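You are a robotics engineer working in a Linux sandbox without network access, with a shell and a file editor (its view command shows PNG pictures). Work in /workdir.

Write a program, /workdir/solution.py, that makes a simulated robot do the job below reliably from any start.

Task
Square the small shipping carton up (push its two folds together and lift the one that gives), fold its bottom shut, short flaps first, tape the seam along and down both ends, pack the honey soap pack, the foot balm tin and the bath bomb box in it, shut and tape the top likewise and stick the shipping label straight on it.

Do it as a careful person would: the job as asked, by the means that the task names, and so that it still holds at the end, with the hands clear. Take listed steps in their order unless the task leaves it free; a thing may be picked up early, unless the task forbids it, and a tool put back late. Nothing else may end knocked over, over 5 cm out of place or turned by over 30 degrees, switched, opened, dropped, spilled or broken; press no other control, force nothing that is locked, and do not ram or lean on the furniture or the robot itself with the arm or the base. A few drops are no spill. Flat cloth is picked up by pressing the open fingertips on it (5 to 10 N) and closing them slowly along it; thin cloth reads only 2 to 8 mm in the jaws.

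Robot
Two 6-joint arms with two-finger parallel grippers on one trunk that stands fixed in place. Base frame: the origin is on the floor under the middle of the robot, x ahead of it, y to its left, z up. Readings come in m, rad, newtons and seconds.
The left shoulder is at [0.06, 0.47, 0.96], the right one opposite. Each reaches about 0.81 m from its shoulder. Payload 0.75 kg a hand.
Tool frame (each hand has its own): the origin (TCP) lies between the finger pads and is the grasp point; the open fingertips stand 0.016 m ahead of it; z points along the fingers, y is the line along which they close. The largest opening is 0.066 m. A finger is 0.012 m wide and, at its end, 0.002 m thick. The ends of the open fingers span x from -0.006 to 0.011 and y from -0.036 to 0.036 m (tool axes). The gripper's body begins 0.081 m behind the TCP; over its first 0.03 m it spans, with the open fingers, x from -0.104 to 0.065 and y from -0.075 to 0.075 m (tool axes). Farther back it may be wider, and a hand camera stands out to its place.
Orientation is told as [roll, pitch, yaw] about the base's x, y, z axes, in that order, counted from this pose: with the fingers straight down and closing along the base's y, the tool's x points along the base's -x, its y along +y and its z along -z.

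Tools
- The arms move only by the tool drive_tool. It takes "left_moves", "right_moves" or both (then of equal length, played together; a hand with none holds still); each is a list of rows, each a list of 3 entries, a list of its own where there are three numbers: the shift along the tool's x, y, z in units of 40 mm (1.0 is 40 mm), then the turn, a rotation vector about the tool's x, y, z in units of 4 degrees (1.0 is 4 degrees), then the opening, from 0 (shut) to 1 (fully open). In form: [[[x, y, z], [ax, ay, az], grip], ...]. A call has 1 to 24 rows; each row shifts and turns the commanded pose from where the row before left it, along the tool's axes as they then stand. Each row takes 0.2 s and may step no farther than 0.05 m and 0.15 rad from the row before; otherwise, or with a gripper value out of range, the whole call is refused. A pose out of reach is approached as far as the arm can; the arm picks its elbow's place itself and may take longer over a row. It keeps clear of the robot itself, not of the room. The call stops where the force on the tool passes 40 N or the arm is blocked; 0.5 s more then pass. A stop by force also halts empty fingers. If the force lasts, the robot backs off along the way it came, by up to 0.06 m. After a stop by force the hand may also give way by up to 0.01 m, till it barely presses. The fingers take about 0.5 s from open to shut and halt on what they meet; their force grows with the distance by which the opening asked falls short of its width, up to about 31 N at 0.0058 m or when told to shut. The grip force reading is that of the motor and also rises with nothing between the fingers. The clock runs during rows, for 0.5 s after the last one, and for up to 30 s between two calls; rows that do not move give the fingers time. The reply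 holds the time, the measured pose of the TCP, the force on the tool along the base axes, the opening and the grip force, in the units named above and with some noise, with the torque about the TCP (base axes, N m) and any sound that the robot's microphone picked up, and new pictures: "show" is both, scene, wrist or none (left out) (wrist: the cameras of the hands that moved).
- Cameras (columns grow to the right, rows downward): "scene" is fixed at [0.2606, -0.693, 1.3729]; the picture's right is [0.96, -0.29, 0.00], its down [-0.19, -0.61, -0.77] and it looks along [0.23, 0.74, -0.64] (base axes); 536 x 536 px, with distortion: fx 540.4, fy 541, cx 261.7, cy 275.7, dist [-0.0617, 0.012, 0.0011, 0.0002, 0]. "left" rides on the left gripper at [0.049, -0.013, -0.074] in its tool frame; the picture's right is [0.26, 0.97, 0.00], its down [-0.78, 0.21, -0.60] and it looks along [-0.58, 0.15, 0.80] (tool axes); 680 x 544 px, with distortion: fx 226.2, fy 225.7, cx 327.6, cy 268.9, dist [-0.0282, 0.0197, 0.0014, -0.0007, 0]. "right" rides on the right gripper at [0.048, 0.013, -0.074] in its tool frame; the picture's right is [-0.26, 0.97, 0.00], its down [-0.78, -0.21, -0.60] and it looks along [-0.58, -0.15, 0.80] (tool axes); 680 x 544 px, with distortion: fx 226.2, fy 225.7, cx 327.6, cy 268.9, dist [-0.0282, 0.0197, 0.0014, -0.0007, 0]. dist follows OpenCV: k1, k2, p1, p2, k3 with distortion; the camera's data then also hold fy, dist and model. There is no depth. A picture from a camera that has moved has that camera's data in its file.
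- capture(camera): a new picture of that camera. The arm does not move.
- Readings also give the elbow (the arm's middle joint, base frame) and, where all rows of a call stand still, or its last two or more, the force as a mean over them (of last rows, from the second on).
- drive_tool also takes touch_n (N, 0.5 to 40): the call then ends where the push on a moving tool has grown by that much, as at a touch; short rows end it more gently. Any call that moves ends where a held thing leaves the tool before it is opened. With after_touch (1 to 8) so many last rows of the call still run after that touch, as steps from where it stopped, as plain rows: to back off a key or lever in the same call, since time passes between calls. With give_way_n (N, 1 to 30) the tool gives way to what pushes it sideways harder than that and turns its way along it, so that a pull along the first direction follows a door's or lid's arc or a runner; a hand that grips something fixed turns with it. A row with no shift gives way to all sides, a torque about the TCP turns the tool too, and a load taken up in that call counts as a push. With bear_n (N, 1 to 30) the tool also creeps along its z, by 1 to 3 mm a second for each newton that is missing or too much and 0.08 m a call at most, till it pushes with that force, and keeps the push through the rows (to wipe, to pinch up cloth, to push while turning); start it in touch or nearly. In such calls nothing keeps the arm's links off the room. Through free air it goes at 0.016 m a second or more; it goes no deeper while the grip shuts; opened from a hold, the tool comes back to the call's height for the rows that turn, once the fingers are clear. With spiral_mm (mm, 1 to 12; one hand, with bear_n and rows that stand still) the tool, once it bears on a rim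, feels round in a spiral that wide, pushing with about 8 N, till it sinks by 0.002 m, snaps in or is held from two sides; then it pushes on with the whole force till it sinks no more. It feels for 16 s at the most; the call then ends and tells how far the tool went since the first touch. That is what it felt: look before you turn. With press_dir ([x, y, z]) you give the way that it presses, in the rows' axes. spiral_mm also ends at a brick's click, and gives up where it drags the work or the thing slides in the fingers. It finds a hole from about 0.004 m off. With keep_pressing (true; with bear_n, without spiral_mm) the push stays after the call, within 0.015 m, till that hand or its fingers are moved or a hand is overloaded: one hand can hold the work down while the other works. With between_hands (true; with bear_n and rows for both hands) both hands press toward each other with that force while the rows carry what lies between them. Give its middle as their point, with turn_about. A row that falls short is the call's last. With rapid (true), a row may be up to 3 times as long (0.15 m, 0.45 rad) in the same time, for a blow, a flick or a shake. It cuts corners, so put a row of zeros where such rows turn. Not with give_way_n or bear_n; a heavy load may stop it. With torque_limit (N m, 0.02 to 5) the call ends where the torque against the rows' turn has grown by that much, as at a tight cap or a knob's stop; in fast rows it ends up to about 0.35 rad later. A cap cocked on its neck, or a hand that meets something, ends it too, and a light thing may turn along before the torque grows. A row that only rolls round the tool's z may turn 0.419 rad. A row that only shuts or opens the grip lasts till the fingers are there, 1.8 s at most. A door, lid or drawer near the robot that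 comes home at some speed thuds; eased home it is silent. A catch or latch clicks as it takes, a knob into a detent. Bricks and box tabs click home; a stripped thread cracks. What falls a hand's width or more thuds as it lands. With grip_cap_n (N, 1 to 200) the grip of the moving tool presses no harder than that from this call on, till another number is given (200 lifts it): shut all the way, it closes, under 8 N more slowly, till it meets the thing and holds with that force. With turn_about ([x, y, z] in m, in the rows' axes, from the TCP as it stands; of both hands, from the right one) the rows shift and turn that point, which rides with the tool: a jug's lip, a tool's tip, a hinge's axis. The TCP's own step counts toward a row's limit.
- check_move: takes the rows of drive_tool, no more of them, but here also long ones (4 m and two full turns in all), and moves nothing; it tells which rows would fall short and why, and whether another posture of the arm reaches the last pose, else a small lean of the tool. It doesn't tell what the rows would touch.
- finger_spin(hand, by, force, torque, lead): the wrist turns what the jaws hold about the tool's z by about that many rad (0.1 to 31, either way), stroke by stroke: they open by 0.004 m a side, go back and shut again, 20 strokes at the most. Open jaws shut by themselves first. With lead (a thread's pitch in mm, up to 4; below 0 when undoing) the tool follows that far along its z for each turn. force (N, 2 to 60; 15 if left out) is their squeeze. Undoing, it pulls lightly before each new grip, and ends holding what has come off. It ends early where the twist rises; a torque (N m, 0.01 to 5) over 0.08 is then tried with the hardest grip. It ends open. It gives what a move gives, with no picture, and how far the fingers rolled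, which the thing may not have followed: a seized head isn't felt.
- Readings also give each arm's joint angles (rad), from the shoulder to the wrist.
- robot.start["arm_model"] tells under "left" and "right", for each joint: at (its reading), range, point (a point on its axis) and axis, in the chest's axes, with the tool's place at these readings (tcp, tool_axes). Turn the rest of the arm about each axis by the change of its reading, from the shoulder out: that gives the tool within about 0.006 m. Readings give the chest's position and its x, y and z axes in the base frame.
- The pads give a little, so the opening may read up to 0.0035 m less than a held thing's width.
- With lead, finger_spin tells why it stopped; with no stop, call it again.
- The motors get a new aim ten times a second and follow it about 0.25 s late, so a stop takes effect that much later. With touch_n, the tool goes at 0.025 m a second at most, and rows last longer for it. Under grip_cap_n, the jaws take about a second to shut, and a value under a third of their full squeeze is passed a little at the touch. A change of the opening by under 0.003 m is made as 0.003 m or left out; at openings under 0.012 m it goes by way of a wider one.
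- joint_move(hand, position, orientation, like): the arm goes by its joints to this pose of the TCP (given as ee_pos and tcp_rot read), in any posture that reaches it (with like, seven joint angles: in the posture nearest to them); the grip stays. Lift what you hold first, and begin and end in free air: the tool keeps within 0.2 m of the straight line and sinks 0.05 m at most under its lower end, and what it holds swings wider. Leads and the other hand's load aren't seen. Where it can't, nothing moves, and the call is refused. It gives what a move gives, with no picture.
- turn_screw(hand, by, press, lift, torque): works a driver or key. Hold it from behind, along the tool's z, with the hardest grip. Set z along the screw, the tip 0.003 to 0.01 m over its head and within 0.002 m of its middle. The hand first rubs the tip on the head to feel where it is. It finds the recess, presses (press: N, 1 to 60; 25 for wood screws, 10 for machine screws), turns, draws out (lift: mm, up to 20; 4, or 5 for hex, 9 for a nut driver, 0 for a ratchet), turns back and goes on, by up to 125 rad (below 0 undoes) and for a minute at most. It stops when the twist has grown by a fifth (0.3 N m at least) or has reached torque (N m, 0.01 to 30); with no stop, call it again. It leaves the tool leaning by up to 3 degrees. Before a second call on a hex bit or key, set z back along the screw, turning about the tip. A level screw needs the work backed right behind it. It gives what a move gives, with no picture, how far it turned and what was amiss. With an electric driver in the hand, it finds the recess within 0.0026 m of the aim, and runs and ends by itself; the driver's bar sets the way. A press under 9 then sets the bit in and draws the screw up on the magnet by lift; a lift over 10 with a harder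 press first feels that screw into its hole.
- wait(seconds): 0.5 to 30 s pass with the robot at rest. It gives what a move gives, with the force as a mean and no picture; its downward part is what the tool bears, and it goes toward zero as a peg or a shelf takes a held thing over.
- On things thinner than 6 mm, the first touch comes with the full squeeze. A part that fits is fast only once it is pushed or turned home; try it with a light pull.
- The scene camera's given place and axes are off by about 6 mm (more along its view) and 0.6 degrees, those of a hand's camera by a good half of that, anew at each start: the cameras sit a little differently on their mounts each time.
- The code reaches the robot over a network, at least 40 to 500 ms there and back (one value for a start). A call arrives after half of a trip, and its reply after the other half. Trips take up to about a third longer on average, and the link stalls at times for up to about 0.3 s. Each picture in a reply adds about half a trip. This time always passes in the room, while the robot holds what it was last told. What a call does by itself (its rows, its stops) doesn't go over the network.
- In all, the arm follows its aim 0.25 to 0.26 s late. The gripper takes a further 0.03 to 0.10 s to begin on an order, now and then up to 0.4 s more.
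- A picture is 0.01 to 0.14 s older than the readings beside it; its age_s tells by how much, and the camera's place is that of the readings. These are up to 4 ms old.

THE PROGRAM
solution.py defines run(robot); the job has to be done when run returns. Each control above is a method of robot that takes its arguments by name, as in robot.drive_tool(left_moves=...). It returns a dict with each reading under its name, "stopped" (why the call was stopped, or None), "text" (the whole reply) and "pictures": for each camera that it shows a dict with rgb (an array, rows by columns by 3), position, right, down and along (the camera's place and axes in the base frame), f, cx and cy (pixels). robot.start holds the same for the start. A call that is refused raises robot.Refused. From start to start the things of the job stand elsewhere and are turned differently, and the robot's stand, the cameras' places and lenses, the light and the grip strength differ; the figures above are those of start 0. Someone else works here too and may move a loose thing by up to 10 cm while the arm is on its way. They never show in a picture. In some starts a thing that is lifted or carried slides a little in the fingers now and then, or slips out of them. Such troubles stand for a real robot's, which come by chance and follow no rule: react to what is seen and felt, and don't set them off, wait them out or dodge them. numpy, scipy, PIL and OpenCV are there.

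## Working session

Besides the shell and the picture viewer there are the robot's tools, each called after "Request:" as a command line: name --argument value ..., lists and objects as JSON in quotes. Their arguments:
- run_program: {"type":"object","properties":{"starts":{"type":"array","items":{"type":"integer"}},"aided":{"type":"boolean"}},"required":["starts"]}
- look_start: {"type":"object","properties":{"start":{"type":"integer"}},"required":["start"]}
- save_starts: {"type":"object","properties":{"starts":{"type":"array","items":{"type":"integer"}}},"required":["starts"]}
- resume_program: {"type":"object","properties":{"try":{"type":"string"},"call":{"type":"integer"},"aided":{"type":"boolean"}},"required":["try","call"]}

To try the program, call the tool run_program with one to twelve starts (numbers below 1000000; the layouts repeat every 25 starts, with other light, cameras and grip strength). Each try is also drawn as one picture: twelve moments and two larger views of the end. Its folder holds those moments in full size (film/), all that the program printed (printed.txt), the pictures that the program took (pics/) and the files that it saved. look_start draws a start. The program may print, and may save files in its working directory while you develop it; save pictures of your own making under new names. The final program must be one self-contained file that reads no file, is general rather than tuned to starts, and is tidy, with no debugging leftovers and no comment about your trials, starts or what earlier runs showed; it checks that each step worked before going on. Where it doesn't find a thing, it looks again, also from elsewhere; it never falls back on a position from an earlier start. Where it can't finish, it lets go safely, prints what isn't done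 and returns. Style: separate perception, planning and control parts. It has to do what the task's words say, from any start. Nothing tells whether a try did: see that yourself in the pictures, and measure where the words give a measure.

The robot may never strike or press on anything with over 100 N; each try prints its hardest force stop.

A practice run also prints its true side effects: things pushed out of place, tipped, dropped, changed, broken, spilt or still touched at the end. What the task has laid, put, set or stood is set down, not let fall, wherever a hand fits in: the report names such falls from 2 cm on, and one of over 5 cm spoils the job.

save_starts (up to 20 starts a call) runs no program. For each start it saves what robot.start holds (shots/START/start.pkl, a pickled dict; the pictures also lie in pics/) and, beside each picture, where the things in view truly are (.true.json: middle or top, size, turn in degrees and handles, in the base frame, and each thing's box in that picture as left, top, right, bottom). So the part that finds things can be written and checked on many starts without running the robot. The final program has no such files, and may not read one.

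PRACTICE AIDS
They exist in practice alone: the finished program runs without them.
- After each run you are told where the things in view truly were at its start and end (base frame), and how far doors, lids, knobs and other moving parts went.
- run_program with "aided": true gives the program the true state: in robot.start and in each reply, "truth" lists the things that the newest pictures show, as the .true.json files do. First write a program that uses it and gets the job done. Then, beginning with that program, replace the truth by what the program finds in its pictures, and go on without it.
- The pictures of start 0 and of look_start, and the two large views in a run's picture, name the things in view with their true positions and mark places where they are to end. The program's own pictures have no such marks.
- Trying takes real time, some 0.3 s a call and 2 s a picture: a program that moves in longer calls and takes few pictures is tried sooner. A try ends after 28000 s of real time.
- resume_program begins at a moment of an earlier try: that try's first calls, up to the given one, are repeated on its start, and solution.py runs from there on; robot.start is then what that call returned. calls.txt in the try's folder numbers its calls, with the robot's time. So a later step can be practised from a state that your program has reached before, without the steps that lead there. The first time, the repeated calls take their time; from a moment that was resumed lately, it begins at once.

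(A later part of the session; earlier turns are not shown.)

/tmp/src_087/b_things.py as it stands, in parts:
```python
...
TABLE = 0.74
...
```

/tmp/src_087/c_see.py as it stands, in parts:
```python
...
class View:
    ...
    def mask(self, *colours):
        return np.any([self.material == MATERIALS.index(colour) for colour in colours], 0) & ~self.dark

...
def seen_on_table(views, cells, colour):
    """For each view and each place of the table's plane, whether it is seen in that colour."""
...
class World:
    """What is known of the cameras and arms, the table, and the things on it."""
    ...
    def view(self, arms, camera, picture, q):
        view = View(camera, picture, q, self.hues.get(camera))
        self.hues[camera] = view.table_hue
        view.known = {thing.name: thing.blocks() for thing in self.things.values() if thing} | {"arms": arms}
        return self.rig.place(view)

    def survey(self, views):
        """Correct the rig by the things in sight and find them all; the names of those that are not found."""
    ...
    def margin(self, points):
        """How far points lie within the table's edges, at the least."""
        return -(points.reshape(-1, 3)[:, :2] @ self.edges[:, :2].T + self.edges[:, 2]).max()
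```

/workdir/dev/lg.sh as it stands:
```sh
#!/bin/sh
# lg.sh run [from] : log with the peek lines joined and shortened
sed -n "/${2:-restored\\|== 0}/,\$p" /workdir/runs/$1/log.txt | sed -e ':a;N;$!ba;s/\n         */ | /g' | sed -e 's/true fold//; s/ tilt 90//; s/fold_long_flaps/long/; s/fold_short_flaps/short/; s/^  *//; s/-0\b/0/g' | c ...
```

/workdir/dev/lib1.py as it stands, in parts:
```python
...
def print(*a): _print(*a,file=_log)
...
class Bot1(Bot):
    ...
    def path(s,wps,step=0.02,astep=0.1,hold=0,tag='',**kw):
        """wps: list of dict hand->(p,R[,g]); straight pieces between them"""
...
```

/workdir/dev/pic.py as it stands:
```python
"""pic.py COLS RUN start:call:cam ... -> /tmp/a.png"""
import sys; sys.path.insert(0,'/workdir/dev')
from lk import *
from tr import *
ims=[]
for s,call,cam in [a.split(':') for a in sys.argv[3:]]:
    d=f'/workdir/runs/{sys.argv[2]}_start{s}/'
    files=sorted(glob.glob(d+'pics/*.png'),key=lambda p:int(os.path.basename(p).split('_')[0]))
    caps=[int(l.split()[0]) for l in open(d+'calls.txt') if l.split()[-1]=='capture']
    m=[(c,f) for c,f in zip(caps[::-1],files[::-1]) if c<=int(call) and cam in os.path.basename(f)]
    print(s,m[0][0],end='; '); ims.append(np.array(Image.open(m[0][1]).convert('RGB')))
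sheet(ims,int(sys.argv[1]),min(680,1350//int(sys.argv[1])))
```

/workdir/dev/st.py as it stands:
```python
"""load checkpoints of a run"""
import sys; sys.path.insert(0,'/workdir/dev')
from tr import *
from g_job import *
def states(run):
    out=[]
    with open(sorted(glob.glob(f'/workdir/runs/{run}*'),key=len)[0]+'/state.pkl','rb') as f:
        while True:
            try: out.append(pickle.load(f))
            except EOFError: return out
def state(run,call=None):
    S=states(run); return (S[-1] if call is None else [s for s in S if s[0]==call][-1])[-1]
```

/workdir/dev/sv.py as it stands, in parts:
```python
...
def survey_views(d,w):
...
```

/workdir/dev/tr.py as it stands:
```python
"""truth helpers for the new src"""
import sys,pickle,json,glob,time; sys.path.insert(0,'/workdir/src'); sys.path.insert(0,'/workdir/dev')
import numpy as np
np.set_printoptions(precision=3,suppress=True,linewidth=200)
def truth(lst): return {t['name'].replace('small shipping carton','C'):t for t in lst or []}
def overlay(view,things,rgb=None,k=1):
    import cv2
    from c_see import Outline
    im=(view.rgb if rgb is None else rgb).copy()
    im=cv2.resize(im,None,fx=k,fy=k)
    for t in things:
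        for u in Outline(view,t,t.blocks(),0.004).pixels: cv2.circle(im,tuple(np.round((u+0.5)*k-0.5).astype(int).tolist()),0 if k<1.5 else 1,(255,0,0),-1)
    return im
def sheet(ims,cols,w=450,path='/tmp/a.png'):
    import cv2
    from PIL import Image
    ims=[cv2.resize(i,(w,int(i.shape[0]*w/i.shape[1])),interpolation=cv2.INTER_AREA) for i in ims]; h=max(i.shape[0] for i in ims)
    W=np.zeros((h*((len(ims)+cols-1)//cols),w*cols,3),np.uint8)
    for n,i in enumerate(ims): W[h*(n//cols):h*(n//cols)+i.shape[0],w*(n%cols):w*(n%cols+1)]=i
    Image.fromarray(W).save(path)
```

```bash
cd /workdir && sh dev/lg.sh 087_start22 '== 0' 170 | sed 's/!! FAILED.*the held thing left/!! SLIP/' | head -75
```

```text
== 0 find the things #0 t0 cpu1
carton [386 -321 745] az-72.6 [1 0 0 0 1] err[3 0 -1]~2  2.0 [0 0 ? 0] [0 0 ? 0] yaw -73.0 tilt 0
honey soa [303 174 754] 7 err[1 1 0] yaw -173.0 tilt 0
bath bomb [332 13 761] -8 err[2 1 0] yaw -98.0 tilt 0
label [529 6 815] -3 err[2 2 0] yaw -93.0 tilt 0
foot balm [418 167 755] 1 err[1 2 -1] yaw 135.0 tilt 0
tape gun [419 -631 769] 22
feeder [529 6 815] -3
edge 0.18 leaflet [648 -287 740] offsets [0.9 0.1 0.8  2.   1.5  0.3  0.9  0.3 0.3 -1.8 -1.4 -2.4] seal [355 -20] -65 pack [325 10] -60
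== 1 make room #65 t87 cpu19
confirm #71 t107 honey soa [303 174 754] 7 err[1 1 0] yaw -173.0 tilt 0 agree 0.90 0s
ready for take #72 left room 12 to [495 425 756] 174
grasp:181 #73 L[303 173 770] lag[0 1 -2] a0.4 w65.9 F[0 0 0]
grasp:184 #74 L[303 174 768] lag[0 0 0] a0.3 w0.0 F[0 0 1]
!! FAILED the left hand does not hold what it should check_grip:198 < grasp:185 < take:191 < move_good:219 < park:241 < clear_table:250 #74
let_go:201 #76 L[302 174 768] lag[0 0 0] a0.3 w19.9 F[0 0 1]
free_hands:346 #77 L[303 173 829] lag[-1 1 -1] a0.1 w19.9 F[1 -1 -1]
let_go:201 #78 R[324 -448 1092] lag[0 -1 -4] a0.7 w65.9 F[0 0 0]
free_hands:346 #79 R[317 -449 1151] lag[1 0 0] a0.5 w65.9 F[0 -1 -1]
locate #87 t126 carton [386 -321 745] az-72.8 [1 0 0 0 0] err[4 0 -1]~2  2.0 [0 0 ? 0] [0 0 ? 0] yaw -73.0 tilt 0 agree 0.99 0s
confirm #94 t132 None  0s
expected honey soa [303 174 754] 7 err[66 -38 0] yaw -165.0 tilt 0
locate #102 t140 honey soa [238 213 754] 15 err[1 1 0] yaw -165.0 tilt 0 agree 0.93 1s
confirm #109 t146 honey soa [238 213 754] 15 err[1 1 0] yaw -165.0 tilt 0 agree 0.74 0s
ready for take #110 left room 8 to [495 425 756] 174
grasp:181 #111 L[237 214 769] lag[1 0 -1] a0.2 w65.9 F[0 -1 1]
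grasp:184 #112 L[237 214 768] lag[1 0 0] a0.1 w49.2 F[0 0 6]
move_good:221 #114 L[495 425 869] lag[0 0 -1] a0.3 w49.2 F[-2 1 -1]
move_good:224 #115 L[493 426 770] lag[2 -1 0] a0.7 w49.2 F[-1 0 -1]
heard thud #116 
let_go:201 #116 L[494 426 769] lag[1 -1 1] a0.7 w55.3 F[0 0 0]
move_good:226 #117 L[495 425 888] lag[0 0 0] a0.3 w55.3 F[0 1 -2]
locate #125 t172 None  0s
expected honey soa [495 425 754] 174 err[2 1 740] yaw -6.0 tilt 0
locate #134 t183 None  0s
expected honey soa [495 425 754] 174
locate #142 t197 None  0s
expected honey soa [495 425 754] 174
locate #150 t209 None  0s
expected honey soa [495 425 754] 174
locate #159 t224 None  0s
expected honey soa [495 425 754] 174
locate #171 t245 None  0s
expected honey soa [495 425 754] 174
locate #183 t267 None  1s
expected honey soa [495 425 754] 174
locate #195 t289 None  1s
expected honey soa [495 425 754] 174
locate #204 t301 None  1s
expected honey soa [495 425 754] 174
!! FAILED the honey soap pack is not to be found find:108 < find:112 < park:241 < clear_table:250 #205
let_go:201 #207 L[320 445 1090] lag[-1 0 -2] a0.1 w65.9 F[0 0 -1]
free_hands:346 #208 L[314 445 1148] lag[2 1 1] a0.5 w65.9 F[-1 0 0]
let_go:201 #209 R[324 -449 1090] lag[0 -1 -2] a0.3 w65.9 F[0 -1 -1]
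free_hands:346 #210 R[318 -449 1149] lag[0 1 1] a0.3 w65.9 F[-1 0 -1]
locate #219 t318 carton [386 -321 745] az-72.8 [1 0 0 0 0] err[4 0 -1]~2  2.0 [0 0 0 0] [0 0 ? 0] yaw -73.0 tilt 0 agree 0.98 0s
confirm #227 t325 foot balm [417 167 755] 1 err[0 2 -1] yaw 135.0 tilt 0 agree 0.88 0s
ready for take #230 left room 12 to [595 425 758] 175
grasp:181 #231 L[416 166 772] lag[1 1 0] a0.2 w65.9 F[-1 -1 0]
grasp:184 #232 L[417 166 772] lag[1 2 0] a0.3 w53.0 F[0 -1 4]
move_good:221 #233 L[594 426 872] lag[1 -1 0] a0.1 w53.0 F[-4 1 0]
move_good:224 #236 L[594 423 774] lag[1 2 0] a0.4 w53.0 F[0 0 0]
heard thud #237 
let_go:201 #237 L[592 423 772] lag[3 2 2] a0.4 w60.0 F[-1 1 1]
move_good:226 #238 L[595 423 892] lag[0 2 0] a0.5 w60.0 F[1 0 0]
locate #246 t353 None  1s
expected foot balm [595 425 756] 175 err[2 5 739] yaw 128.0 tilt 0
locate #254 t364 None  1s
expected foot balm [595 425 756] 175
locate #262 t378 None  1s
expected foot balm [595 425 756] 175
locate #270 t391 None  1s
expected foot balm [595 425 756] 175
locate #279 t407 None  2s
expected foot balm [595 425 756] 175
```

```bash
cd /workdir && tail -32 runs/087_start23/log.txt | cut -c1-200 | grep -v '\^\^'; echo; sh dev/lg.sh 087_start10 '== 2' 170 | head -60
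```

```text
    goal, most = self.plan.station(self.carton, work, azimuths)
  File "/workdir/src/d_plan.py", line 445, in station
    if room < 0.008 and (found := room_at(spot, floor := max(room, -0.03) + 0.0005)) > floor:
  File "/workdir/src/d_plan.py", line 436, in room_at
    return self.room_for(carton.placed(spot, spot[2]), work, floor)
  File "/workdir/src/d_plan.py", line 427, in room_for
    strokes = work(carton)
  File "/workdir/src/g_job.py", line 71, in <lambda>
    self.bring(lambda carton: iter([standing_up(carton)]), LYING_AZIMUTHS)
  File "/workdir/src/g_job.py", line 65, in standing_up
    return self.plan.standing_up(carton, self.folding_station)
  File "/workdir/src/d_plan.py", line 320, in standing_up
    return self.lugging(carton, *goals, lift=0.025, flip=flip)
  File "/workdir/src/d_plan.py", line 269, in lugging
    if (carton.flap(side) < 20 and best(self.strokes(hand, [way])).room > max(self.floor, 0.0)
  File "/workdir/src/d_plan.py", line 111, in best
    for stroke in strokes:
  File "/workdir/src/d_plan.py", line 146, in strokes
    for qs in np.unwrap([linkage.postures(pose) for pose in way], axis=0).swapaxes(0, 1):
    p = asarray(p)
ValueError: setting an array element with a sequence. The requested array has an inhomogeneous shape after 1 dimensions. The detected shape was (2,) + inhomogeneous part.


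== 2 square the carton up #207 t304 cpu29
confirm #213 t324 carton [362 -286 746] az-77.4 [1 1 0 0 0] err[-3 -3 -1]~2  2.0 [0 0 ? 0] [0 0 ? 0] yaw -77.0 tilt 0 agree 0.96 0s
ready for bring #216 right room 12 to [327 -310 746] -98
drag:269 #217 R[501 -426 766] lag[-1 2 -1] a0.6 w0.0 F[0 0 1]
press [0 0 -3] #219 R[499 -426 761] lag[1 2 0] a0.7 w0.0 F[-3 -1 10]
drag:272 #220 R[407 -492 762] lag[0 3 0] a0.1 w0.0 F[4 1 4]
drag:273 #221 R[405 -494 812] lag[2 2 0] a0.3 w0.0 F[-1 1 -1]
locate #229 t345 carton [306 -325 746] az-91.5 [1 1 0 0 0] err[-3 -4 -1]~2  2.0 [0 0 ? 0] [0 0 ? 0] yaw -92.0 tilt 0 agree 0.98 1s
confirm #237 t355 carton [305 -323 746] az-92.0 [1 1 0 0 0] err[-4 -2 -1]~1  2.0 [0 0 ? 0] [0 0 ? 0] yaw -92.0 tilt 0 agree 0.96 0s
ready for bring #238 right room 6 to [317 -317 746] -98
SHORT ["right hand out of reach, approached as far as the arm can: row 4 (row 4: the arm would meet the robot's body; short by 0.007 m and 0.0 rad)"]
!! FAILED a move was stopped: right hand out of reach, approached as far as the arm can: row 4 (row 4: the arm would meet the robot's body; short by 0.007 m and 0.0 rad) 
let_go:201 #241 L[319 440 1086] lag[1 0 0] a0.3 w65.5 F[1 0 0]
free_hands:346 #242 L[314 444 1145] lag[0 -1 1] a0.5 w65.5 F[-1 1 -2]
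let_go:201 #243 R[206 -155 783] lag[0 0 1] a0.2 w20.0 F[0 0 -1]
free_hands:346 #244 R[207 -154 843] lag[-1 -1 0] a0.1 w20.0 F[0 1 -2]
locate #252 t374 carton [306 -324 746] az-91.7 [1 2 -1 0 0] err[-3 -3 -1]~1  2.0 [0 0 ? 0] [0 0 ? 0] yaw -92.0 tilt 0 agree 0.99 1s
confirm #260 t403 carton [306 -322 746] az-91.9 [1 2 -1 0 0] err[-4 -1 -1]~1  2.0 [0 0 ? 0] [0 0 ? 0] yaw -92.0 tilt 0 agree 0.96 0s
ready for bring #263 right room 12 to [325 -324 746] -100
drag:269 #264 R[312 -157 766] lag[-1 -1 -1] a0.6 w0.0 F[0 0 0]
press [0 0 -2] #266 R[311 -158 763] lag[1 1 0] a0.2 w0.0 F[-1 -2 9]
drag:272 #267 R[353 -161 763] lag[1 -1 0] a0.3 w0.0 F[-4 0 8]
drag:273 #268 R[355 -161 813] lag[-2 0 0] a0.2 w0.0 F[0 0 -1]
locate #279 t427 carton [328 -326 746] az-99.2 [1 2 -1 0 0] err[-3 -3 -1]~2  2.0 [0 0 ? 0] [0 0 ? 0] yaw -99.0 tilt 0 agree 0.98 1s
confirm #287 t436 carton [327 -326 746] az-99.2 [1 2 -1 0 0] err[-4 -3 -1]~2  2.0 [0 0 ? 0] [0 0 ? 0] yaw -99.0 tilt 0 agree 0.98 0s
ready for bring #290 right room 12 to [337 -290 746] -99
drag:269 #291 R[329 -327 767] lag[-1 1 -2] a0.3 w0.0 F[0 0 5]
press [0 0 2] #293 R[328 -327 767] lag[-1 1 0] a0.3 w0.0 F[2 1 3]
drag:272 #294 R[337 -292 767] lag[0 2 0] a0.4 w0.0 F[-3 -4 10]
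drag:273 #295 R[336 -292 815] lag[1 0 2] a0.3 w0.0 F[-1 0 -2]
locate #303 t455 carton [337 -292 746] az-100.5 [1 1 -1 0 0] err[-4 -3 -1]~1  2.0 [0 0 ? 0] [0 0 ? 0] yaw -100.0 tilt 0 agree 0.97 1s
confirm #313 t467 carton [337 -292 746] az-100.7 [1 1 -1 0 0] err[-4 -3 -1]~2  2.0 [0 0 0 0] [0 0 0 0] yaw -100.0 tilt 0 agree 0.97 0s
ready for square_up #319 right room 1 
open_out:41 #320 R[298 -498 757] lag[0 1 1] a0.3 w66.1 F[-1 0 1] L[376 -90 758] lag[-1 1 -1] a0.4 w65.5 F[-1 0 1]
press [0 0 0] [0 0 -2] #322 L[375 -90 757] lag[0 0 0] a0.3 w65.3 F[0 0 8] R[298 -499 756] lag[0 1 1] a0.2 w65.8 F[-1 -1 15]
open_out:44 #323 R[298 -499 758] lag[0 2 0] a0.1 w66.1 F[0 -1 -2]
!! FAILED the left hand cannot reach [ 0.374 0.093  0.757] row:91 < drive:142 < follow:136 < follow:63 < open_out:45 < square_up:29 #323
let_go:201 #325 L[375 -90 756] lag[0 0 1] a0.3 w65.5 F[-1 0 10]
free_hands:346 #326 L[377 -82 817] lag[0 2 -3] a0.7 w65.5 F[3 -4 0]
let_go:201 #327 R[299 -499 758] lag[-1 2 0] a0.2 w66.1 F[0 0 0]
free_hands:346 #328 R[296 -515 812] lag[0 0 1] a0.1 w66.1 F[-1 0 -1]
locate #336 t495 carton [337 -292 745] az-100.4 [1 1 -1 1 1] err[-3 -3 -1]~2  2.0 [0 0 0 0] [0 0 0 0] yaw -100.0 tilt 0 agree 0.99 1s
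confirm #348 t520 carton [337 -292 746] az-100.7 [1 1 -1 1 1] err[-4 -3 -1]~2  2.0 [0 0 0 0] [0 0 0 0] yaw -100.0 tilt 0 agree 0.96 0s
ready for square_up #354 right room 1 
open_out:41 #355 R[298 -498 758] lag[0 0 1] a0.4 w66.1 F[-2 1 0] L[376 -89 757] lag[-1 -1 0] a0.2 w65.5 F[0 -1 1]
press [0 0 -1] [0 0 -2] #357 L[375 -89 756] lag[0 -1 0] a0.3 w65.3 F[-1 0 8] R[299 -499 757] lag[-1 1 0] a0.4 w65.8 F[0 0 10]
open_out:44 #358 R[299 -498 758] lag[-1 1 0] a0.3 w66.1 F[0 0 -2]
!! FAILED the left hand cannot reach [ 0.374 0.093  0.756] row:91 < drive:142 < follow:136 < follow:63 < open_out:45 < square_up:29 #358
let_go:201 #360 L[375 -89 756] lag[0 -1 0] a0.4 w65.5 F[1 0 10]
free_hands:346 #361 L[375 -81 815] lag[2 1 -1] a0.5 w65.5 F[2 -2 -1]
let_go:201 #362 R[300 -499 758] lag[-2 1 0] a0.4 w66.1 F[0 0 -1]
free_hands:346 #363 R[298 -516 814] lag[-1 1 0] a0.3 w66.1 F[0 0 -1]
locate #371 t548 carton [337 -292 745] az-100.5 [1 0 -1 1 1] err[-3 -2 -1]~2  2.0 [0 0 0 0] [0 0 0 0] yaw -100.0 tilt 0 agree 0.97 1s
confirm #380 t570 carton [337 -292 745] az-100.8 [1 0 -1 1 1] err[-3 -3 -1]~2  2.0 [0 0 0 0] [0 0 0 0] yaw -100.0 tilt 0 agree 0.97 0s
ready for square_up #385 right room 1 
open_out:41 #386 R[297 -498 759] lag[0 1 0] a0.2 w66.1 F[-1 1 1] L[375 -89 757] lag[0 -1 0] a0.4 w65.8 F[-3 6 2]
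press [0 0 -1] [0 0 -2] #388 L[375 -90 756] lag[0 0 0] a0.4 w65.5 F[-1 3 11] R[298 -499 756] lag[0 1 0] a0.3 w66.1 F[-2 -2 17]
open_out:44 #389 R[298 -499 757] lag[0 2 0] a0.2 w66.1 F[-1 1 -1]
!! FAILED the left hand cannot reach [ 0.375 0.092  0.756] row:91 < drive:142 < follow:136 < follow:63 < open_out:45 < square_up:29 #389
== end #389 t583 cpu98
```

```bash
cd /workdir && export OMP_NUM_THREADS=1 && cat dev/sv.py; python3 dev/pic.py 3 087 22:124:left 22:123:scene 22:3:left 2>&1 | tail -3; cat > /tmp/g.py <<'E'
import sys; sys.path.insert(0,'/workdir/dev')
from lk import *
for run in sorted(glob.glob('/workdir/runs/087_*'))+sorted(glob.glob('/workdir/runs/084_start22')):
    S=states(run.split('/')[-1])[0][-1]; w=S['world']
    o=[]
    for x in (.25,.35,.45,.55,.65):
        ys=[y for y in np.arange(-1,.8,.005) if w.margin(np.array([x,y,0]))>0]
        o.append('%.2f..%.2f'%(min(ys),max(ys)) if ys else '-')
    xs=[x for x in np.arange(0,1.1,.005) if w.margin(np.array([x,-.1,0]))>0]
    print(run[-11:],o,'x %.2f..%.2f'%(min(xs),max(xs)))
E
python3 /tmp/g.py
```

```text
"""offline survey on the pictures of runs: sv.py 069 [starts]"""
import sys,os,warnings; warnings.filterwarnings('ignore'); sys.path.insert(0,'/workdir/dev')
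from tr import *
from g_job import *
from PIL import Image
def pic(f):
    j=json.load(open(f[:-4]+'.json')); j['rgb']=np.array(Image.open(f).convert('RGB')); return j
def cam(j):
    u,_,v=np.linalg.svd(np.array([j['right'],j['down'],j['along']]).T); return Pose(j['position'],u@v)
def survey_views(d,w):
    n=int(d.split('start')[1].strip('/')); S=pickle.load(open(f'/workdir/shots/{n%25}/start.pkl','rb'))
    files=sorted(glob.glob(d+'/pics/*.png'))[3:22]; V=[]; k={h:0 for h in HANDS}
    for f in files:
        c=f[:-4].split('_')[-1]; j=pic(f); q=None; qs={h:REST for h in HANDS}
        if c in HANDS:
            L=Linkage(c); mount=cam(S['pictures'][c]).carried(L.forward(np.delete(S[c+'_joint angles'],2)),ORIGIN)
            q=qs[c]=L.nearest(ORIGIN.carried(mount,cam(j)),[REST,*SURVEY][k[c]]); k[c]+=1
        V.append(w.view(np.concatenate([arm_blocks(Linkage(h),qs[h],OPEN) for h in HANDS]),c,j,q)); V[-1].rgb=j['rgb']
    return V,n
def true_things(n):
    T={}
    for f in glob.glob(f'/workdir/shots/{n%25}/pics/*.true.json'):
        t=json.load(open(f)); T.update(truth(t['things'] if isinstance(t,dict) else t))
    return T
def one(d):
    os.chdir('/tmp'); from devjob import against,mm
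    w=World(); V,n=survey_views(d,w); t0=time.time(); missing=w.survey(V); T=true_things(n)
    print(n,missing,f'{time.time()-t0:.0f}s',' | '.join(against(t,T).split(' true')[0].split(' tilt')[0] for t in w.things.values()),'leaflet',None if missing else mm(w.leaflet.p[:2]),flush=True)
    pickle.dump(w,open(f'/tmp/sv{n}.pkl','wb'))
if __name__=='__main__':
    import multiprocessing as mp
    mp.Pool(2).map(one,[d for d in sorted(glob.glob(f'/workdir/runs/{sys.argv[1]}_*')) if not sys.argv[2:] or d.split('start')[1] in sys.argv[2:]],1)
    print(s,m[0][0],end='; '); ims.append(np.array(Image.open(m[0][1]).convert('RGB')))
            ~^^^
IndexError: list index out of range
087_start10 ['-0.99..0.40', '-0.99..0.40', '-0.99..0.40', '-0.99..0.40', '-0.99..0.40'] x 0.18..0.86
087_start11 ['-0.92..0.49', '-0.92..0.49', '-0.93..0.49', '-0.93..0.49', '-0.93..0.49'] x 0.18..0.86
087_start15 ['-', '-0.91..0.49', '-0.91..0.49', '-0.91..0.49', '-0.91..0.49'] x 0.28..0.96
087_start16 ['-', '-0.90..0.49', '-0.92..0.50', '-0.92..0.50', '-0.92..0.50'] x 0.28..0.96
087_start17 ['-0.84..0.54', '-0.87..0.54', '-0.87..0.55', '-0.87..0.55', '-0.87..0.55'] x 0.23..0.93
087_start19 ['-0.87..0.76', '-0.87..0.79', '-0.87..0.79', '-0.87..0.79', '-0.87..0.79'] x 0.23..0.92
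087_start21 ['-', '-', '-0.85..0.55', '-0.85..0.56', '-0.85..0.56'] x 0.38..0.98
087_start22 ['-0.98..0.72', '-0.99..0.78', '-0.99..0.79', '-0.99..0.79', '-0.99..0.79'] x 0.18..0.86
087_start23 ['-0.99..0.40', '-0.99..0.40', '-0.99..0.40', '-0.99..0.40', '-0.99..0.40'] x 0.18..0.86
087_start24 ['-', '-0.86..0.54', '-0.87..0.54', '-0.87..0.55', '-0.87..0.55'] x 0.33..0.98
/087_start3 ['-', '-0.91..0.49', '-0.91..0.50', '-0.91..0.50', '-0.91..0.50'] x 0.28..0.96
/087_start6 ['-', '-0.99..0.40', '-0.99..0.40', '-0.99..0.40', '-0.99..0.40'] x 0.28..0.96
084_start22 ['-0.98..0.40', '-0.99..0.40', '-0.99..0.40', '-0.99..0.40', '-0.99..0.40'] x 0.18..0.86
```

View /tmp/a.png

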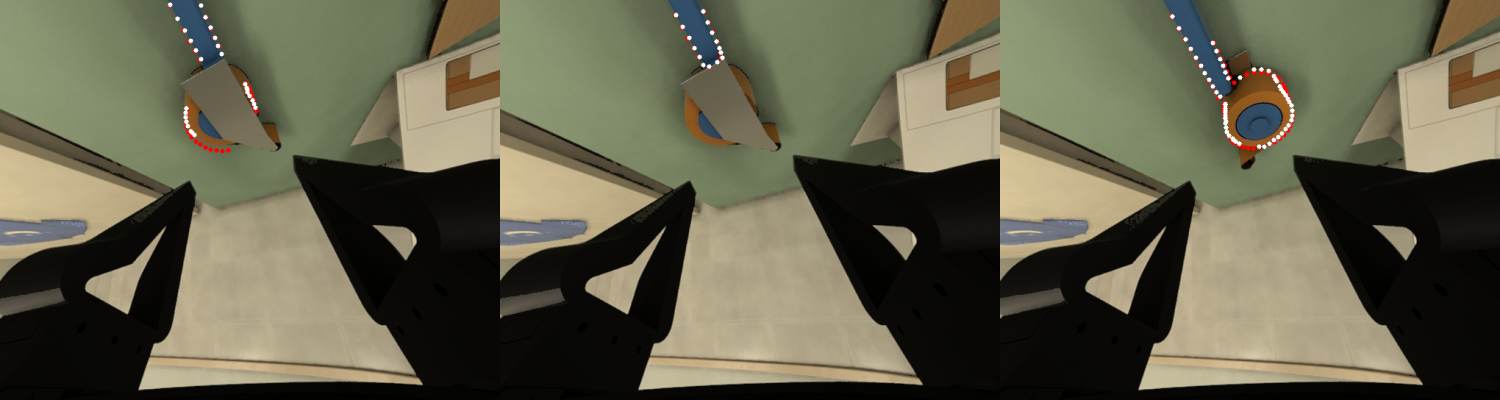

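```bash
cd /workdir && export OMP_NUM_THREADS=1 && cat > /tmp/g.py <<'E'
import sys; sys.path.insert(0,'/workdir/dev')
from sv import *
import c_see
ims=[]
for n in (22,19):
    w=World(); V,_=survey_views(f'/workdir/runs/087_start{n}',w); w.survey(V); pickle.dump((w,V),open(f'/tmp/V{n}.pkl','wb'))
    cells = np.stack(np.meshgrid(np.arange(0.1, 1.0, 0.01), np.arange(-1.0, 0.8, 0.01), [TABLE]), -1)[:, :, 0]
    table = seen_on_table(V, cells, "table")
    outward = np.array([((view.position[0] > cells[..., 0]) | (cells[..., 0] > 0.38)) & ((view.position[1] < cells[..., 1]) | (cells[..., 1] < 0.2)) for view in V])
    top = (table & outward).any(0) & (table.sum(0) > 1)
    im=np.stack([top*120,np.clip(table.sum(0)*30,0,255),np.clip((table&outward).sum(0)*50,0,255)],-1).astype(np.uint8).swapaxes(0,1)[::-1,::-1]
    ims.append(cv2.resize(im,None,fx=4,fy=4,interpolation=cv2.INTER_NEAREST))
    k=np.argsort(-(table&outward)[:,150:].sum((1,2)))[0]; v=V[k]; rgb=v.rgb.copy(); rgb[v.mask('table')]=(0,255,0); ims.append(np.hstack([v.rgb,rgb]))
sheet(ims,2,360)
E
python3 /tmp/g.py
```

```text
(no output)
```

View /tmp/a.png

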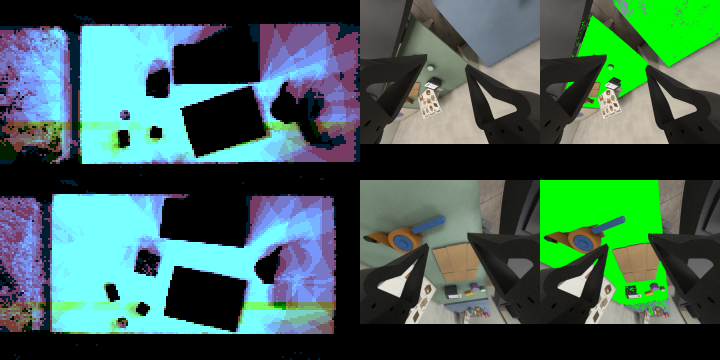

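```bash
cd /workdir && cat dev/pic.py | head -12; sh dev/lg.sh 087_start24 '== 3' 150 | sed 's/!! FAILED.*the held thing left/!! SLIP/' | grep -v "^expected\|None" | head -48; echo ======; sh dev/lg.sh 087_start19 '== 10' 150 | head -32 | grep -v "^pinch\|^lug"
```

```text
"""pic.py COLS RUN start:call:cam ... -> /tmp/a.png"""
import sys; sys.path.insert(0,'/workdir/dev')
from lk import *
from tr import *
ims=[]
for s,call,cam in [a.split(':') for a in sys.argv[3:]]:
    d=f'/workdir/runs/{sys.argv[2]}_start{s}/'
    files=sorted(glob.glob(d+'pics/*.png'),key=lambda p:int(os.path.basename(p).split('_')[0]))
    caps=[int(l.split()[0]) for l in open(d+'calls.txt') if l.split()[-1]=='capture']
    m=[(c,f) for c,f in zip(caps[::-1],files[::-1]) if c<=int(call) and cam in os.path.basename(f)]
    print(s,m[0][0],end='; '); ims.append(np.array(Image.open(m[0][1]).convert('RGB')))
sheet(ims,int(sys.argv[1]),min(680,1350//int(sys.argv[1])))
== 3 stand it up #280 t382 cpu40
confirm #288 t394 carton [453 -107 819] az-98.3 [80 2 1 1 3] err[4 1 1]~1  80.8 [1 0 0 0] [0 0 0 0] yaw -98.0 tilt 0 agree 0.74 0s
ready for stand_up #291 left room 12 to [453 -57 866] -38
lug:261 #292 L[346 -78 890] lag[-1 -1 2] a0.2 w36.1 F[0 2 2]
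lug:261 #293 L[347 -78 891] lag[-2 0 2] a0.4 w2.4 F[-1 2 1]
lug:262 #295 L[497 0 978] lag[1 0 -1] a0.3 w2.4 F[0 0 1]
lug:264 #296 L[497 1 976] lag[1 -1 1] a0.4 w36.3 F[0 1 1]
lug:265 #297 L[484 15 1019] lag[-2 -4 -3] a0.3 w36.3 F[2 -2 -1]
locate #306 t423 carton [464 -65 866] az-38.0 [81 2 5 2 1] err[5 1 0]~1  80.3 [1 0 0 0] [0 0 ? 0] yaw -38.0 agree 0.97 1s
== 4 fold the short flaps of the bottom #306 t423 cpu44
confirm #315 t438 carton [464 -66 866] az-38.2 [81 2 5 2 1] err[5 0 0]~1  80.3 [1 0 0 0] [0 0 0 ?] yaw -38.0 agree 0.94 0s
ready for bring #317 right room 12 to [455 -35 866] -65
lug:261 #318 R[551 -134 972] lag[0 1 1] a0.3 w36.1 F[0 0 1]
lug:261 #319 R[551 -134 972] lag[-1 0 1] a0.2 w2.4 F[-1 0 4]
lug:262 #320 R[502 -137 972] lag[-1 3 1] a0.1 w2.4 F[4 2 2]
lug:264 #321 R[501 -137 973] lag[0 3 0] a0.3 w36.3 F[0 1 0]
lug:265 #322 R[491 -135 1013] lag[2 0 0] a0.3 w36.3 F[0 0 -1]
locate #330 t456 carton [446 -43 866] az-57.3 [73 1 5 2 -1] err[6 1 0]~1  73.5 [1 0 2 0] [0 ? 0 0] yaw -58.0 agree 0.84 1s
confirm #339 t465 carton [445 -43 866] az-57.4 [73 1 5 2 -1] err[5 1 0]~1  73.5 [1 0 2 0] [0 0 ? 0] yaw -58.0 agree 0.75 0s
ready for bring #342 left room 12 to [455 -35 866] -65
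lug:261 #343 L[386 52 976] lag[-1 0 -3] a0.4 w36.1 F[4 -3 1]
lug:261 #344 L[385 53 976] lag[0 -1 -3] a0.1 w2.2 F[1 0 -1]
lug:262 #345 L[405 63 976] lag[3 4 -3] a0.6 w2.2 F[-1 -1 8]
lug:264 #346 L[407 64 973] lag[1 3 0] a0.6 w36.3 F[0 -1 1]
lug:265 #347 L[406 66 1013] lag[2 2 0] a0.4 w36.3 F[-1 3 -2]
locate #355 t482 carton [450 -41 866] az-65.8 [74 2 2 4 -3] err[5 0 0]~1  73.5 [1 0 1 -1] [0 ? 0 0] yaw -66.0 agree 0.88 1s
confirm #367 t496 carton [451 -41 866] az-65.1 [74 2 2 4 -3] err[6 -1 0]~2  73.5 [1 0 1 -1] [? 2 0 0] yaw -66.0 agree 0.72 0s
ready for short #372 right room 12 to [451 -41 866] -65
lug:261 #373 R[497 -138 973] lag[0 0 -1] a0.1 w36.1 F[1 0 1] L[405 63 975] lag[-1 0 -2] a0.1 w36.1 F[3 -4 1]
lug:261 #374 R[498 -139 972] lag[-1 1 0] a0.2 w2.4 F[-1 0 5] L[405 64 975] lag[-1 -1 -2] a0.1 w2.2 F[2 -3 0]
lug:262 #375 R[496 -139 972] lag[0 1 0] a0.2 w2.4 F[2 2 0] L[404 63 974] lag[-1 0 -2] a0.2 w2.2 F[3 -4 0]
lug:264 #376 R[495 -140 972] lag[2 2 0] a0.3 w36.3 F[0 1 -1] L[404 63 976] lag[-1 -1 -3] a0.3 w36.3 F[2 -2 0]
lug:265 #377 R[487 -142 1012] lag[1 1 0] a0.4 w36.3 F[1 0 -1] L[403 65 1012] lag[-1 -1 0] a0.2 w36.3 F[-3 3 -1]
locate #387 t520 carton [451 -42 866] az-65.1 [91 0 4 3 -2] err[6 0 0]~1  91.7 [1 0 1 -1] [0 ? 0 0] yaw -66.0 agree 0.92 1s
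confirm #399 t534 carton [451 -41 866] az-65.2 [91 0 4 3 -2] err[7 1 0]~1  91.7 [1 0 1 -1] [0 1 0 0] yaw -66.0 agree 0.85 0s
ready for short #402 left room 5 
hook:102 #403 R[520 -129 972] lag[-1 0 0] a0.5 w36.1 F[0 1 1]
hook:102 #404 R[520 -129 971] lag[0 0 1] a0.2 w2.4 F[-3 -2 0]
!! FAILED a hand has met something on its way steer:170 < crease:97 < hook:104 < short:90 #417
let_go:201 #419 L[474 23 941] lag[-5 -5 -9] a1.0 w53.7 F[-5 10 9]
free_hands:346 #420 L[461 22 996] lag[-2 -5 0] a1.1 w53.2 F[-5 8 -1]
let_go:201 #421 R[523 -131 969] lag[-3 2 3] a0.8 w23.3 F[3 -4 1]
free_hands:346 #422 R[517 -138 1027] lag[-4 5 1] a0.4 w22.7 F[0 0 -1]
!! FAILED the carton is not to be found find:108 < find:112 < find_carton:114 < recover:357 #512
let_go:201 #514 L[324 451 1090] lag[0 1 -4] a0.7 w66.0 F[0 0 0]
free_hands:346 #515 L[319 450 1150] lag[-1 -1 0] a0.2 w66.0 F[-2 0 -1]
let_go:201 #516 R[326 -451 1086] lag[0 0 0] a0.4 w65.6 F[0 -1 0]
free_hands:346 #517 R[319 -450 1143] lag[1 0 3] a0.1 w65.6 F[-2 0 -1]
======
== 10 fold the short flaps of the top #865 t1150 cpu96
confirm #876 t1160 carton [357 11 791] az-45.3 [92 -35 -33 1 1] err[3 -3 -1]~1  87.4 [-35 -34 0 0] [? 90 90 90] yaw -46.0 agree 0.93 0s
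ready for short #882 left room 12 
hook:102 #883 R[452 -50 898] lag[0 0 0] a0.3 w35.7 F[1 -1 2]
hook:102 #884 R[453 -50 898] lag[-1 0 0] a0.2 w2.7 F[-2 0 4]
crease:98 #899 L[335 92 804] lag[-5 3 -1] a1.3 w28.5 F[5 -5 3] R[454 -51 897] lag[-1 2 0] a0.3 w2.7 F[-3 3 3]
hook:107 #901 L[283 117 939] lag[0 0 0] a0.4 w30.0 F[0 1 -1] R[453 -50 897] lag[-1 1 0] a0.3 w2.7 F[-2 0 5]
hook:108 #902 R[453 -50 898] lag[-1 1 0] a0.2 w35.3 F[0 -1 1]
hook:109 #903 R[448 -57 939] lag[-2 2 -1] a0.2 w35.3 F[0 0 -1]
locate #912 t1209 carton [358 11 791] az-45.8 [92 -35 -34 0 90] err[2 -2 -1]~1  87.4 [-35 -34 0 95] [90 ? 90 90] yaw -46.0 agree 0.90 1s
short_flap_angle 94.00
confirm #925 t1222 carton [357 11 791] az-45.9 [92 -35 -34 0 94] err[2 -2 -1]~1  87.4 [-35 -34 0 95] [? 90 90 90] yaw -46.0 agree 0.96 0s
ready for short #929 right room 12 
hook:102 #930 L[392 131 890] lag[0 1 1] a0.5 w36.1 F[0 0 1]
hook:102 #931 L[392 131 890] lag[1 1 1] a0.5 w2.3 F[1 0 3]
!! FAILED a hand has met something on its way steer:170 < crease:97 < hook:104 < short:90 #949
SHORT ["left hand out of reach, approached as far as the arm can: row 1 (row 1: the arm can't take that pose from this posture; short by 0.0 m and 0.0
!! FAILED a move was stopped: left hand out of reach, approached as far as the arm can: row 1 (row 1: the arm can't take that pose from this posture; 
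let_go:201 #953 L[391 133 888] lag[6 -5 1] a0.7 w42.6 F[2 -2 0]
free_hands:346 #954 L[396 150 947] lag[7 -5 -4] a1.3 w42.6 F[1 0 -1]
let_go:201 #955 R[456 -20 821] lag[-19 3 -18] a2.4 w49.0 F[-4 2 12]
free_hands:346 #956 R[446 -33 877] lag[-4 4 -1] a0.7 w49.4 F[2 2 -1]
locate #965 t1269 carton [407 -32 790] az-51.2 [92 -36 -30 90 94] err[3 -2 -2]~1  87.4 [-35 -32 78 95] [90 ? 90 90] yaw -51.0 agree 0.93 1s
== 11 fold the long flaps of the top #965 t1269 cpu100
confirm #974 t1281 carton [407 -32 790] az-51.6 [92 -36 -30 90 94] err[3 -2 -2]~1  87.4 [-35 -32 78 95] [? 90 ? 90] yaw -51.0 agree 0.95 0s
ready for bring #977 left room 12 to [395 -55 790] -33
locate #990 t1299 carton [394 -54 790] az-33.7 [92 -35 -30 90 94] err[3 -2 -2]~0  87.4 [-35 -31 78 95] [90 90 90 90] yaw -34.0 agree 0.94 1s
```

```bash
cd /workdir && export OMP_NUM_THREADS=1 && python3 dev/pic.py 3 087 24:399:scene 24:399:left 24:432:scene 19:925:scene 19:925:right 19:965:scene; ls runs/087_start24/film | head -20; sed -n '403,419p' runs/087_start24/calls.txt | tr '\n' ';'; sed -n '930,950p' runs/087_start19/calls.txt | tr '\n' ';'
```

```text
24 397; 24 398; 24 428; 19 923; 19 925; 19 963; 00_0s.png
01_70s.png
02_147s.png
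03_215s.png
04_327s.png
05_423s.png
06_520s.png
07_682s.png
08_903s.png
09_1073s.png
10_1224s.png
11_1432s.png
403 539.2 s drive_tool;404 540.8 s drive_tool;405 542.4 s drive_tool;406 543.8 s drive_tool;407 545.4 s drive_tool;408 546.9 s drive_tool;409 547.9 s drive_tool;410 549.4 s drive_tool;411 550.4 s drive_tool;412 551.8 s drive_tool;413 552.9 s drive_tool;414 554.3 s drive_tool;415 555.3 s drive_tool;416 556.7 s drive_tool;417 557.7 s drive_tool;418 559.3 s wait;419 560.9 s drive_tool;930 1227.5 s drive_tool;931 1229.0 s drive_tool;932 1230.6 s drive_tool;933 1232.0 s drive_tool;934 1233.6 s drive_tool;935 1235.0 s drive_tool;936 1236.4 s drive_tool;937 1237.8 s drive_tool;938 1238.7 s drive_tool;939 1240.1 s drive_tool;940 1241.1 s drive_tool;941 1242.5 s drive_tool;942 1243.7 s drive_tool;943 1244.7 s drive_tool;944 1245.9 s drive_tool;945 1247.0 s drive_tool;946 1248.2 s drive_tool;947 1249.2 s drive_tool;948 1250.6 s drive_tool;949 1251.6 s drive_tool;950 1253.1 s wait;
```

View /tmp/a.png

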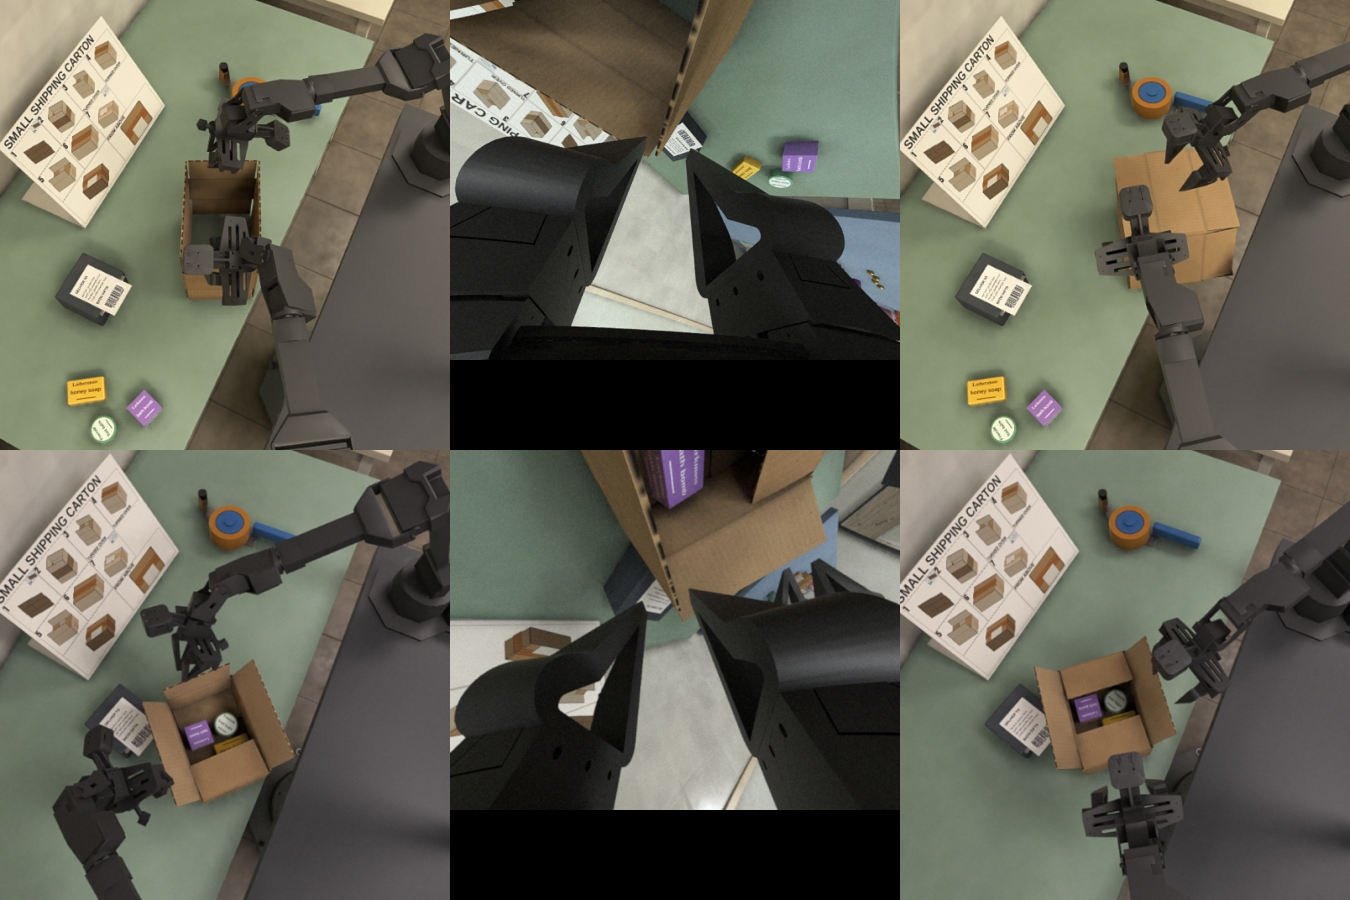

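```bash
cd /workdir && export OMP_NUM_THREADS=1 && sh dev/lg.sh 087_start15 '== 6' 150 | sed 's/!! FAILED.*the held thing left/!! SLIP/' | head -34 | tail -24; echo =====;  sh dev/lg.sh 087_start17 '== 12' 140 | sed 's/!! FAILED.*the held thing left/!! SLIP/' | grep -E "^==|SLIP|FAILED|untaped|gun_in_view|locate.*gun|heard.*(thud|snip|cut)" | cut -c1-110; python3 dev/pic.py 3 087 15:638:scene 15:665:scene 15:665:right 17:1545:scene 17:1545:left 17:1545:right
```

```text
ready for tape #631 left room 12 
tape:223 #632 L[379 -37 939] lag[0 1 -8] a0.7 w29.7 F[0 0 7]
press [0 0 3] #634 L[379 -37 934] lag[0 1 0] a0.3 w29.2 F[2 -2 12]
locate #638 t884 carton [435 -85 863] az-41.9 [92 90 90 90 90] err[2 -2 -3]~2  91.4 [91 90 96 95] [? ? 0 0] yaw -41.0 agree 0.92 1s
STOP stopped in row 13 (right hand): the held thing left the tool; the commanded pose is now th #639 left[376 -32 939] F[-1 0 5] right[594 -217 1072] 
!! SLIP the tool take:124 < drive:150 < follow:136 < follow:63 < set_roller:
let_go:201 #641 L[379 -38 939] lag[-1 2 -5] a0.9 w48.9 F[0 0 6]
free_hands:346 #642 L[373 -33 1026] lag[0 2 -29] a3.9 w49.6 F[0 -1 -1]
let_go:201 #643 R[594 -216 1075] lag[-1 1 -16] a2.1 w20.0 F[1 -1 0]
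free_hands:346 #644 R[581 -235 1142] lag[2 1 -16] a2.1 w20.0 F[1 0 -1]
locate #652 t904 carton [435 -85 863] az-41.3 [91 51 54 94 92] err[2 -3 -3]~1  90.3 [53 53 96 95] [1 ? 0 0] yaw -41.0 agree 0.93 1s
locate #660 t912 None  4s
expected tape gun [573 -198 768] 5
locate #667 t924 None  8s
expected tape gun [573 -198 768] 5
locate #675 t946 None  11s
expected tape gun [573 -198 768] 5
locate #683 t970 None  13s
expected tape gun [573 -198 768] 5
locate #694 t1000 None  15s
expected tape gun [573 -198 768] 5
locate #706 t1036 None  17s
expected tape gun [573 -198 768] 5 err[-179 150 -24] yaw 85.0 tilt 51
locate #718 t1075 None  21s
=====
== 12 tape the seam of the top #1117 t1792 cpu112
heard thud #1134 roller[180 -104 85]
!! SLIP the tool take:124 < swing:214 < travel:48 < begin:145 < sight_gun:19
locate #1155 t1851 tape gun [545 -296 768] 130 err[0 1 1] yaw 129.0 tilt 176 agree 0.63 4s
locate #1184 t1910 tape gun [549 -512 769] 4 err[6 0 0] yaw 4.0 tilt 0 agree 0.81 1s
gun_in_view #1210 t1951 tape gun [547 -143 1049] -135 err[5 0 -1] yaw -135.0 tilt 71 agree 0.60 2s
gun_in_view #1220 t1965 tape gun [555 -127 1038] 148 err[4 0 0] yaw 153.0 agree 0.53 2s
== 13 put the gun back and check the seam of the top #1272 t2061 cpu128
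untaped 0.83
gun_in_view #1320 t2148 tape gun [552 -129 1041] 167 err[4 -1 -2] yaw 165.0 tilt 89 agree 0.57 2s
untaped 0.83
gun_in_view #1421 t2336 tape gun [559 -113 1032] 74 err[4 -2 -1] yaw 74.0 tilt 109 agree 0.42 2s
gun_in_view #1430 t2349 tape gun [553 -124 1039] 138 err[5 0 -1] yaw 146.0 agree 0.49 2s
heard thud, thud #1484 roller[228 -212 178]
!! SLIP the tool take:124 < swing:214 < travel:48 < put_back:209 < stow_gun:
locate #1539 t2576 tape gun [379 -489 768] 79 err[1 2 1] yaw 78.0 tilt 176 agree 0.52 18s
locate #1569 t2651 tape gun [550 -512 769] 4 err[6 0 0] yaw 4.0 tilt 0 agree 0.82 1s
untaped 0.67
gun_in_view #1602 t2702 tape gun [553 -128 1040] 140 err[6 -1 -2] yaw 141.0 tilt 91 agree 0.51 2s
!! SLIP the tool take:124 < swing:214 < travel:48 < put_back:209 < stow_gun:
locate #1672 t2832 tape gun [458 -579 769] 14 err[5 1 0] yaw 15.0 tilt 0 agree 0.80 5s
!! SLIP the tool take:124 < swing:214 < travel:48 < put_back:209 < stow_gun:
locate #1705 t2885 tape gun [310 -663 769] -15 err[5 -1 0] yaw -14.0 tilt 0 agree 0.64 4s
untaped 0.50
heard thud #1751 roller[268 -140 37]
!! SLIP the tool take:124 < swing:214 < travel:48 < begin:145 < sight_gun:19
locate #1771 t2993 tape gun [490 -411 769] 98 err[2 1 0] yaw 98.0 tilt 0 agree 0.72 5s
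untaped 0.83
gun_in_view #1825 t3085 tape gun [552 -125 1039] 130 err[6 1 -2] yaw 148.0 agree 0.51 2s
untaped 0.83
gun_in_view #1921 t3252 tape gun [541 -136 1045] -139 err[3 -1 -2] yaw -141.0 tilt 76 agree 0.58 2s
gun_in_view #1930 t3266 tape gun [554 -121 1040] 120 err[6 3 -2] yaw 147.0 agree 0.50 2s
untaped 0.83
!! FAILED the tape does not lie on the seam finish_seam:255 #1999
untaped 0.83
gun_in_view #2044 t3464 tape gun [553 -119 1036] 87 err[5 -3 -3] yaw 86.0 tilt 100 agree 0.48 2s
gun_in_view #2053 t3478 tape gun [551 -120 1040] 127 err[6 1 -1] yaw 142.0 tilt 91 agree 0.55 2s
15 636; 15 658; 15 660; 17 1544; 17 1545; 17 1539; 
```

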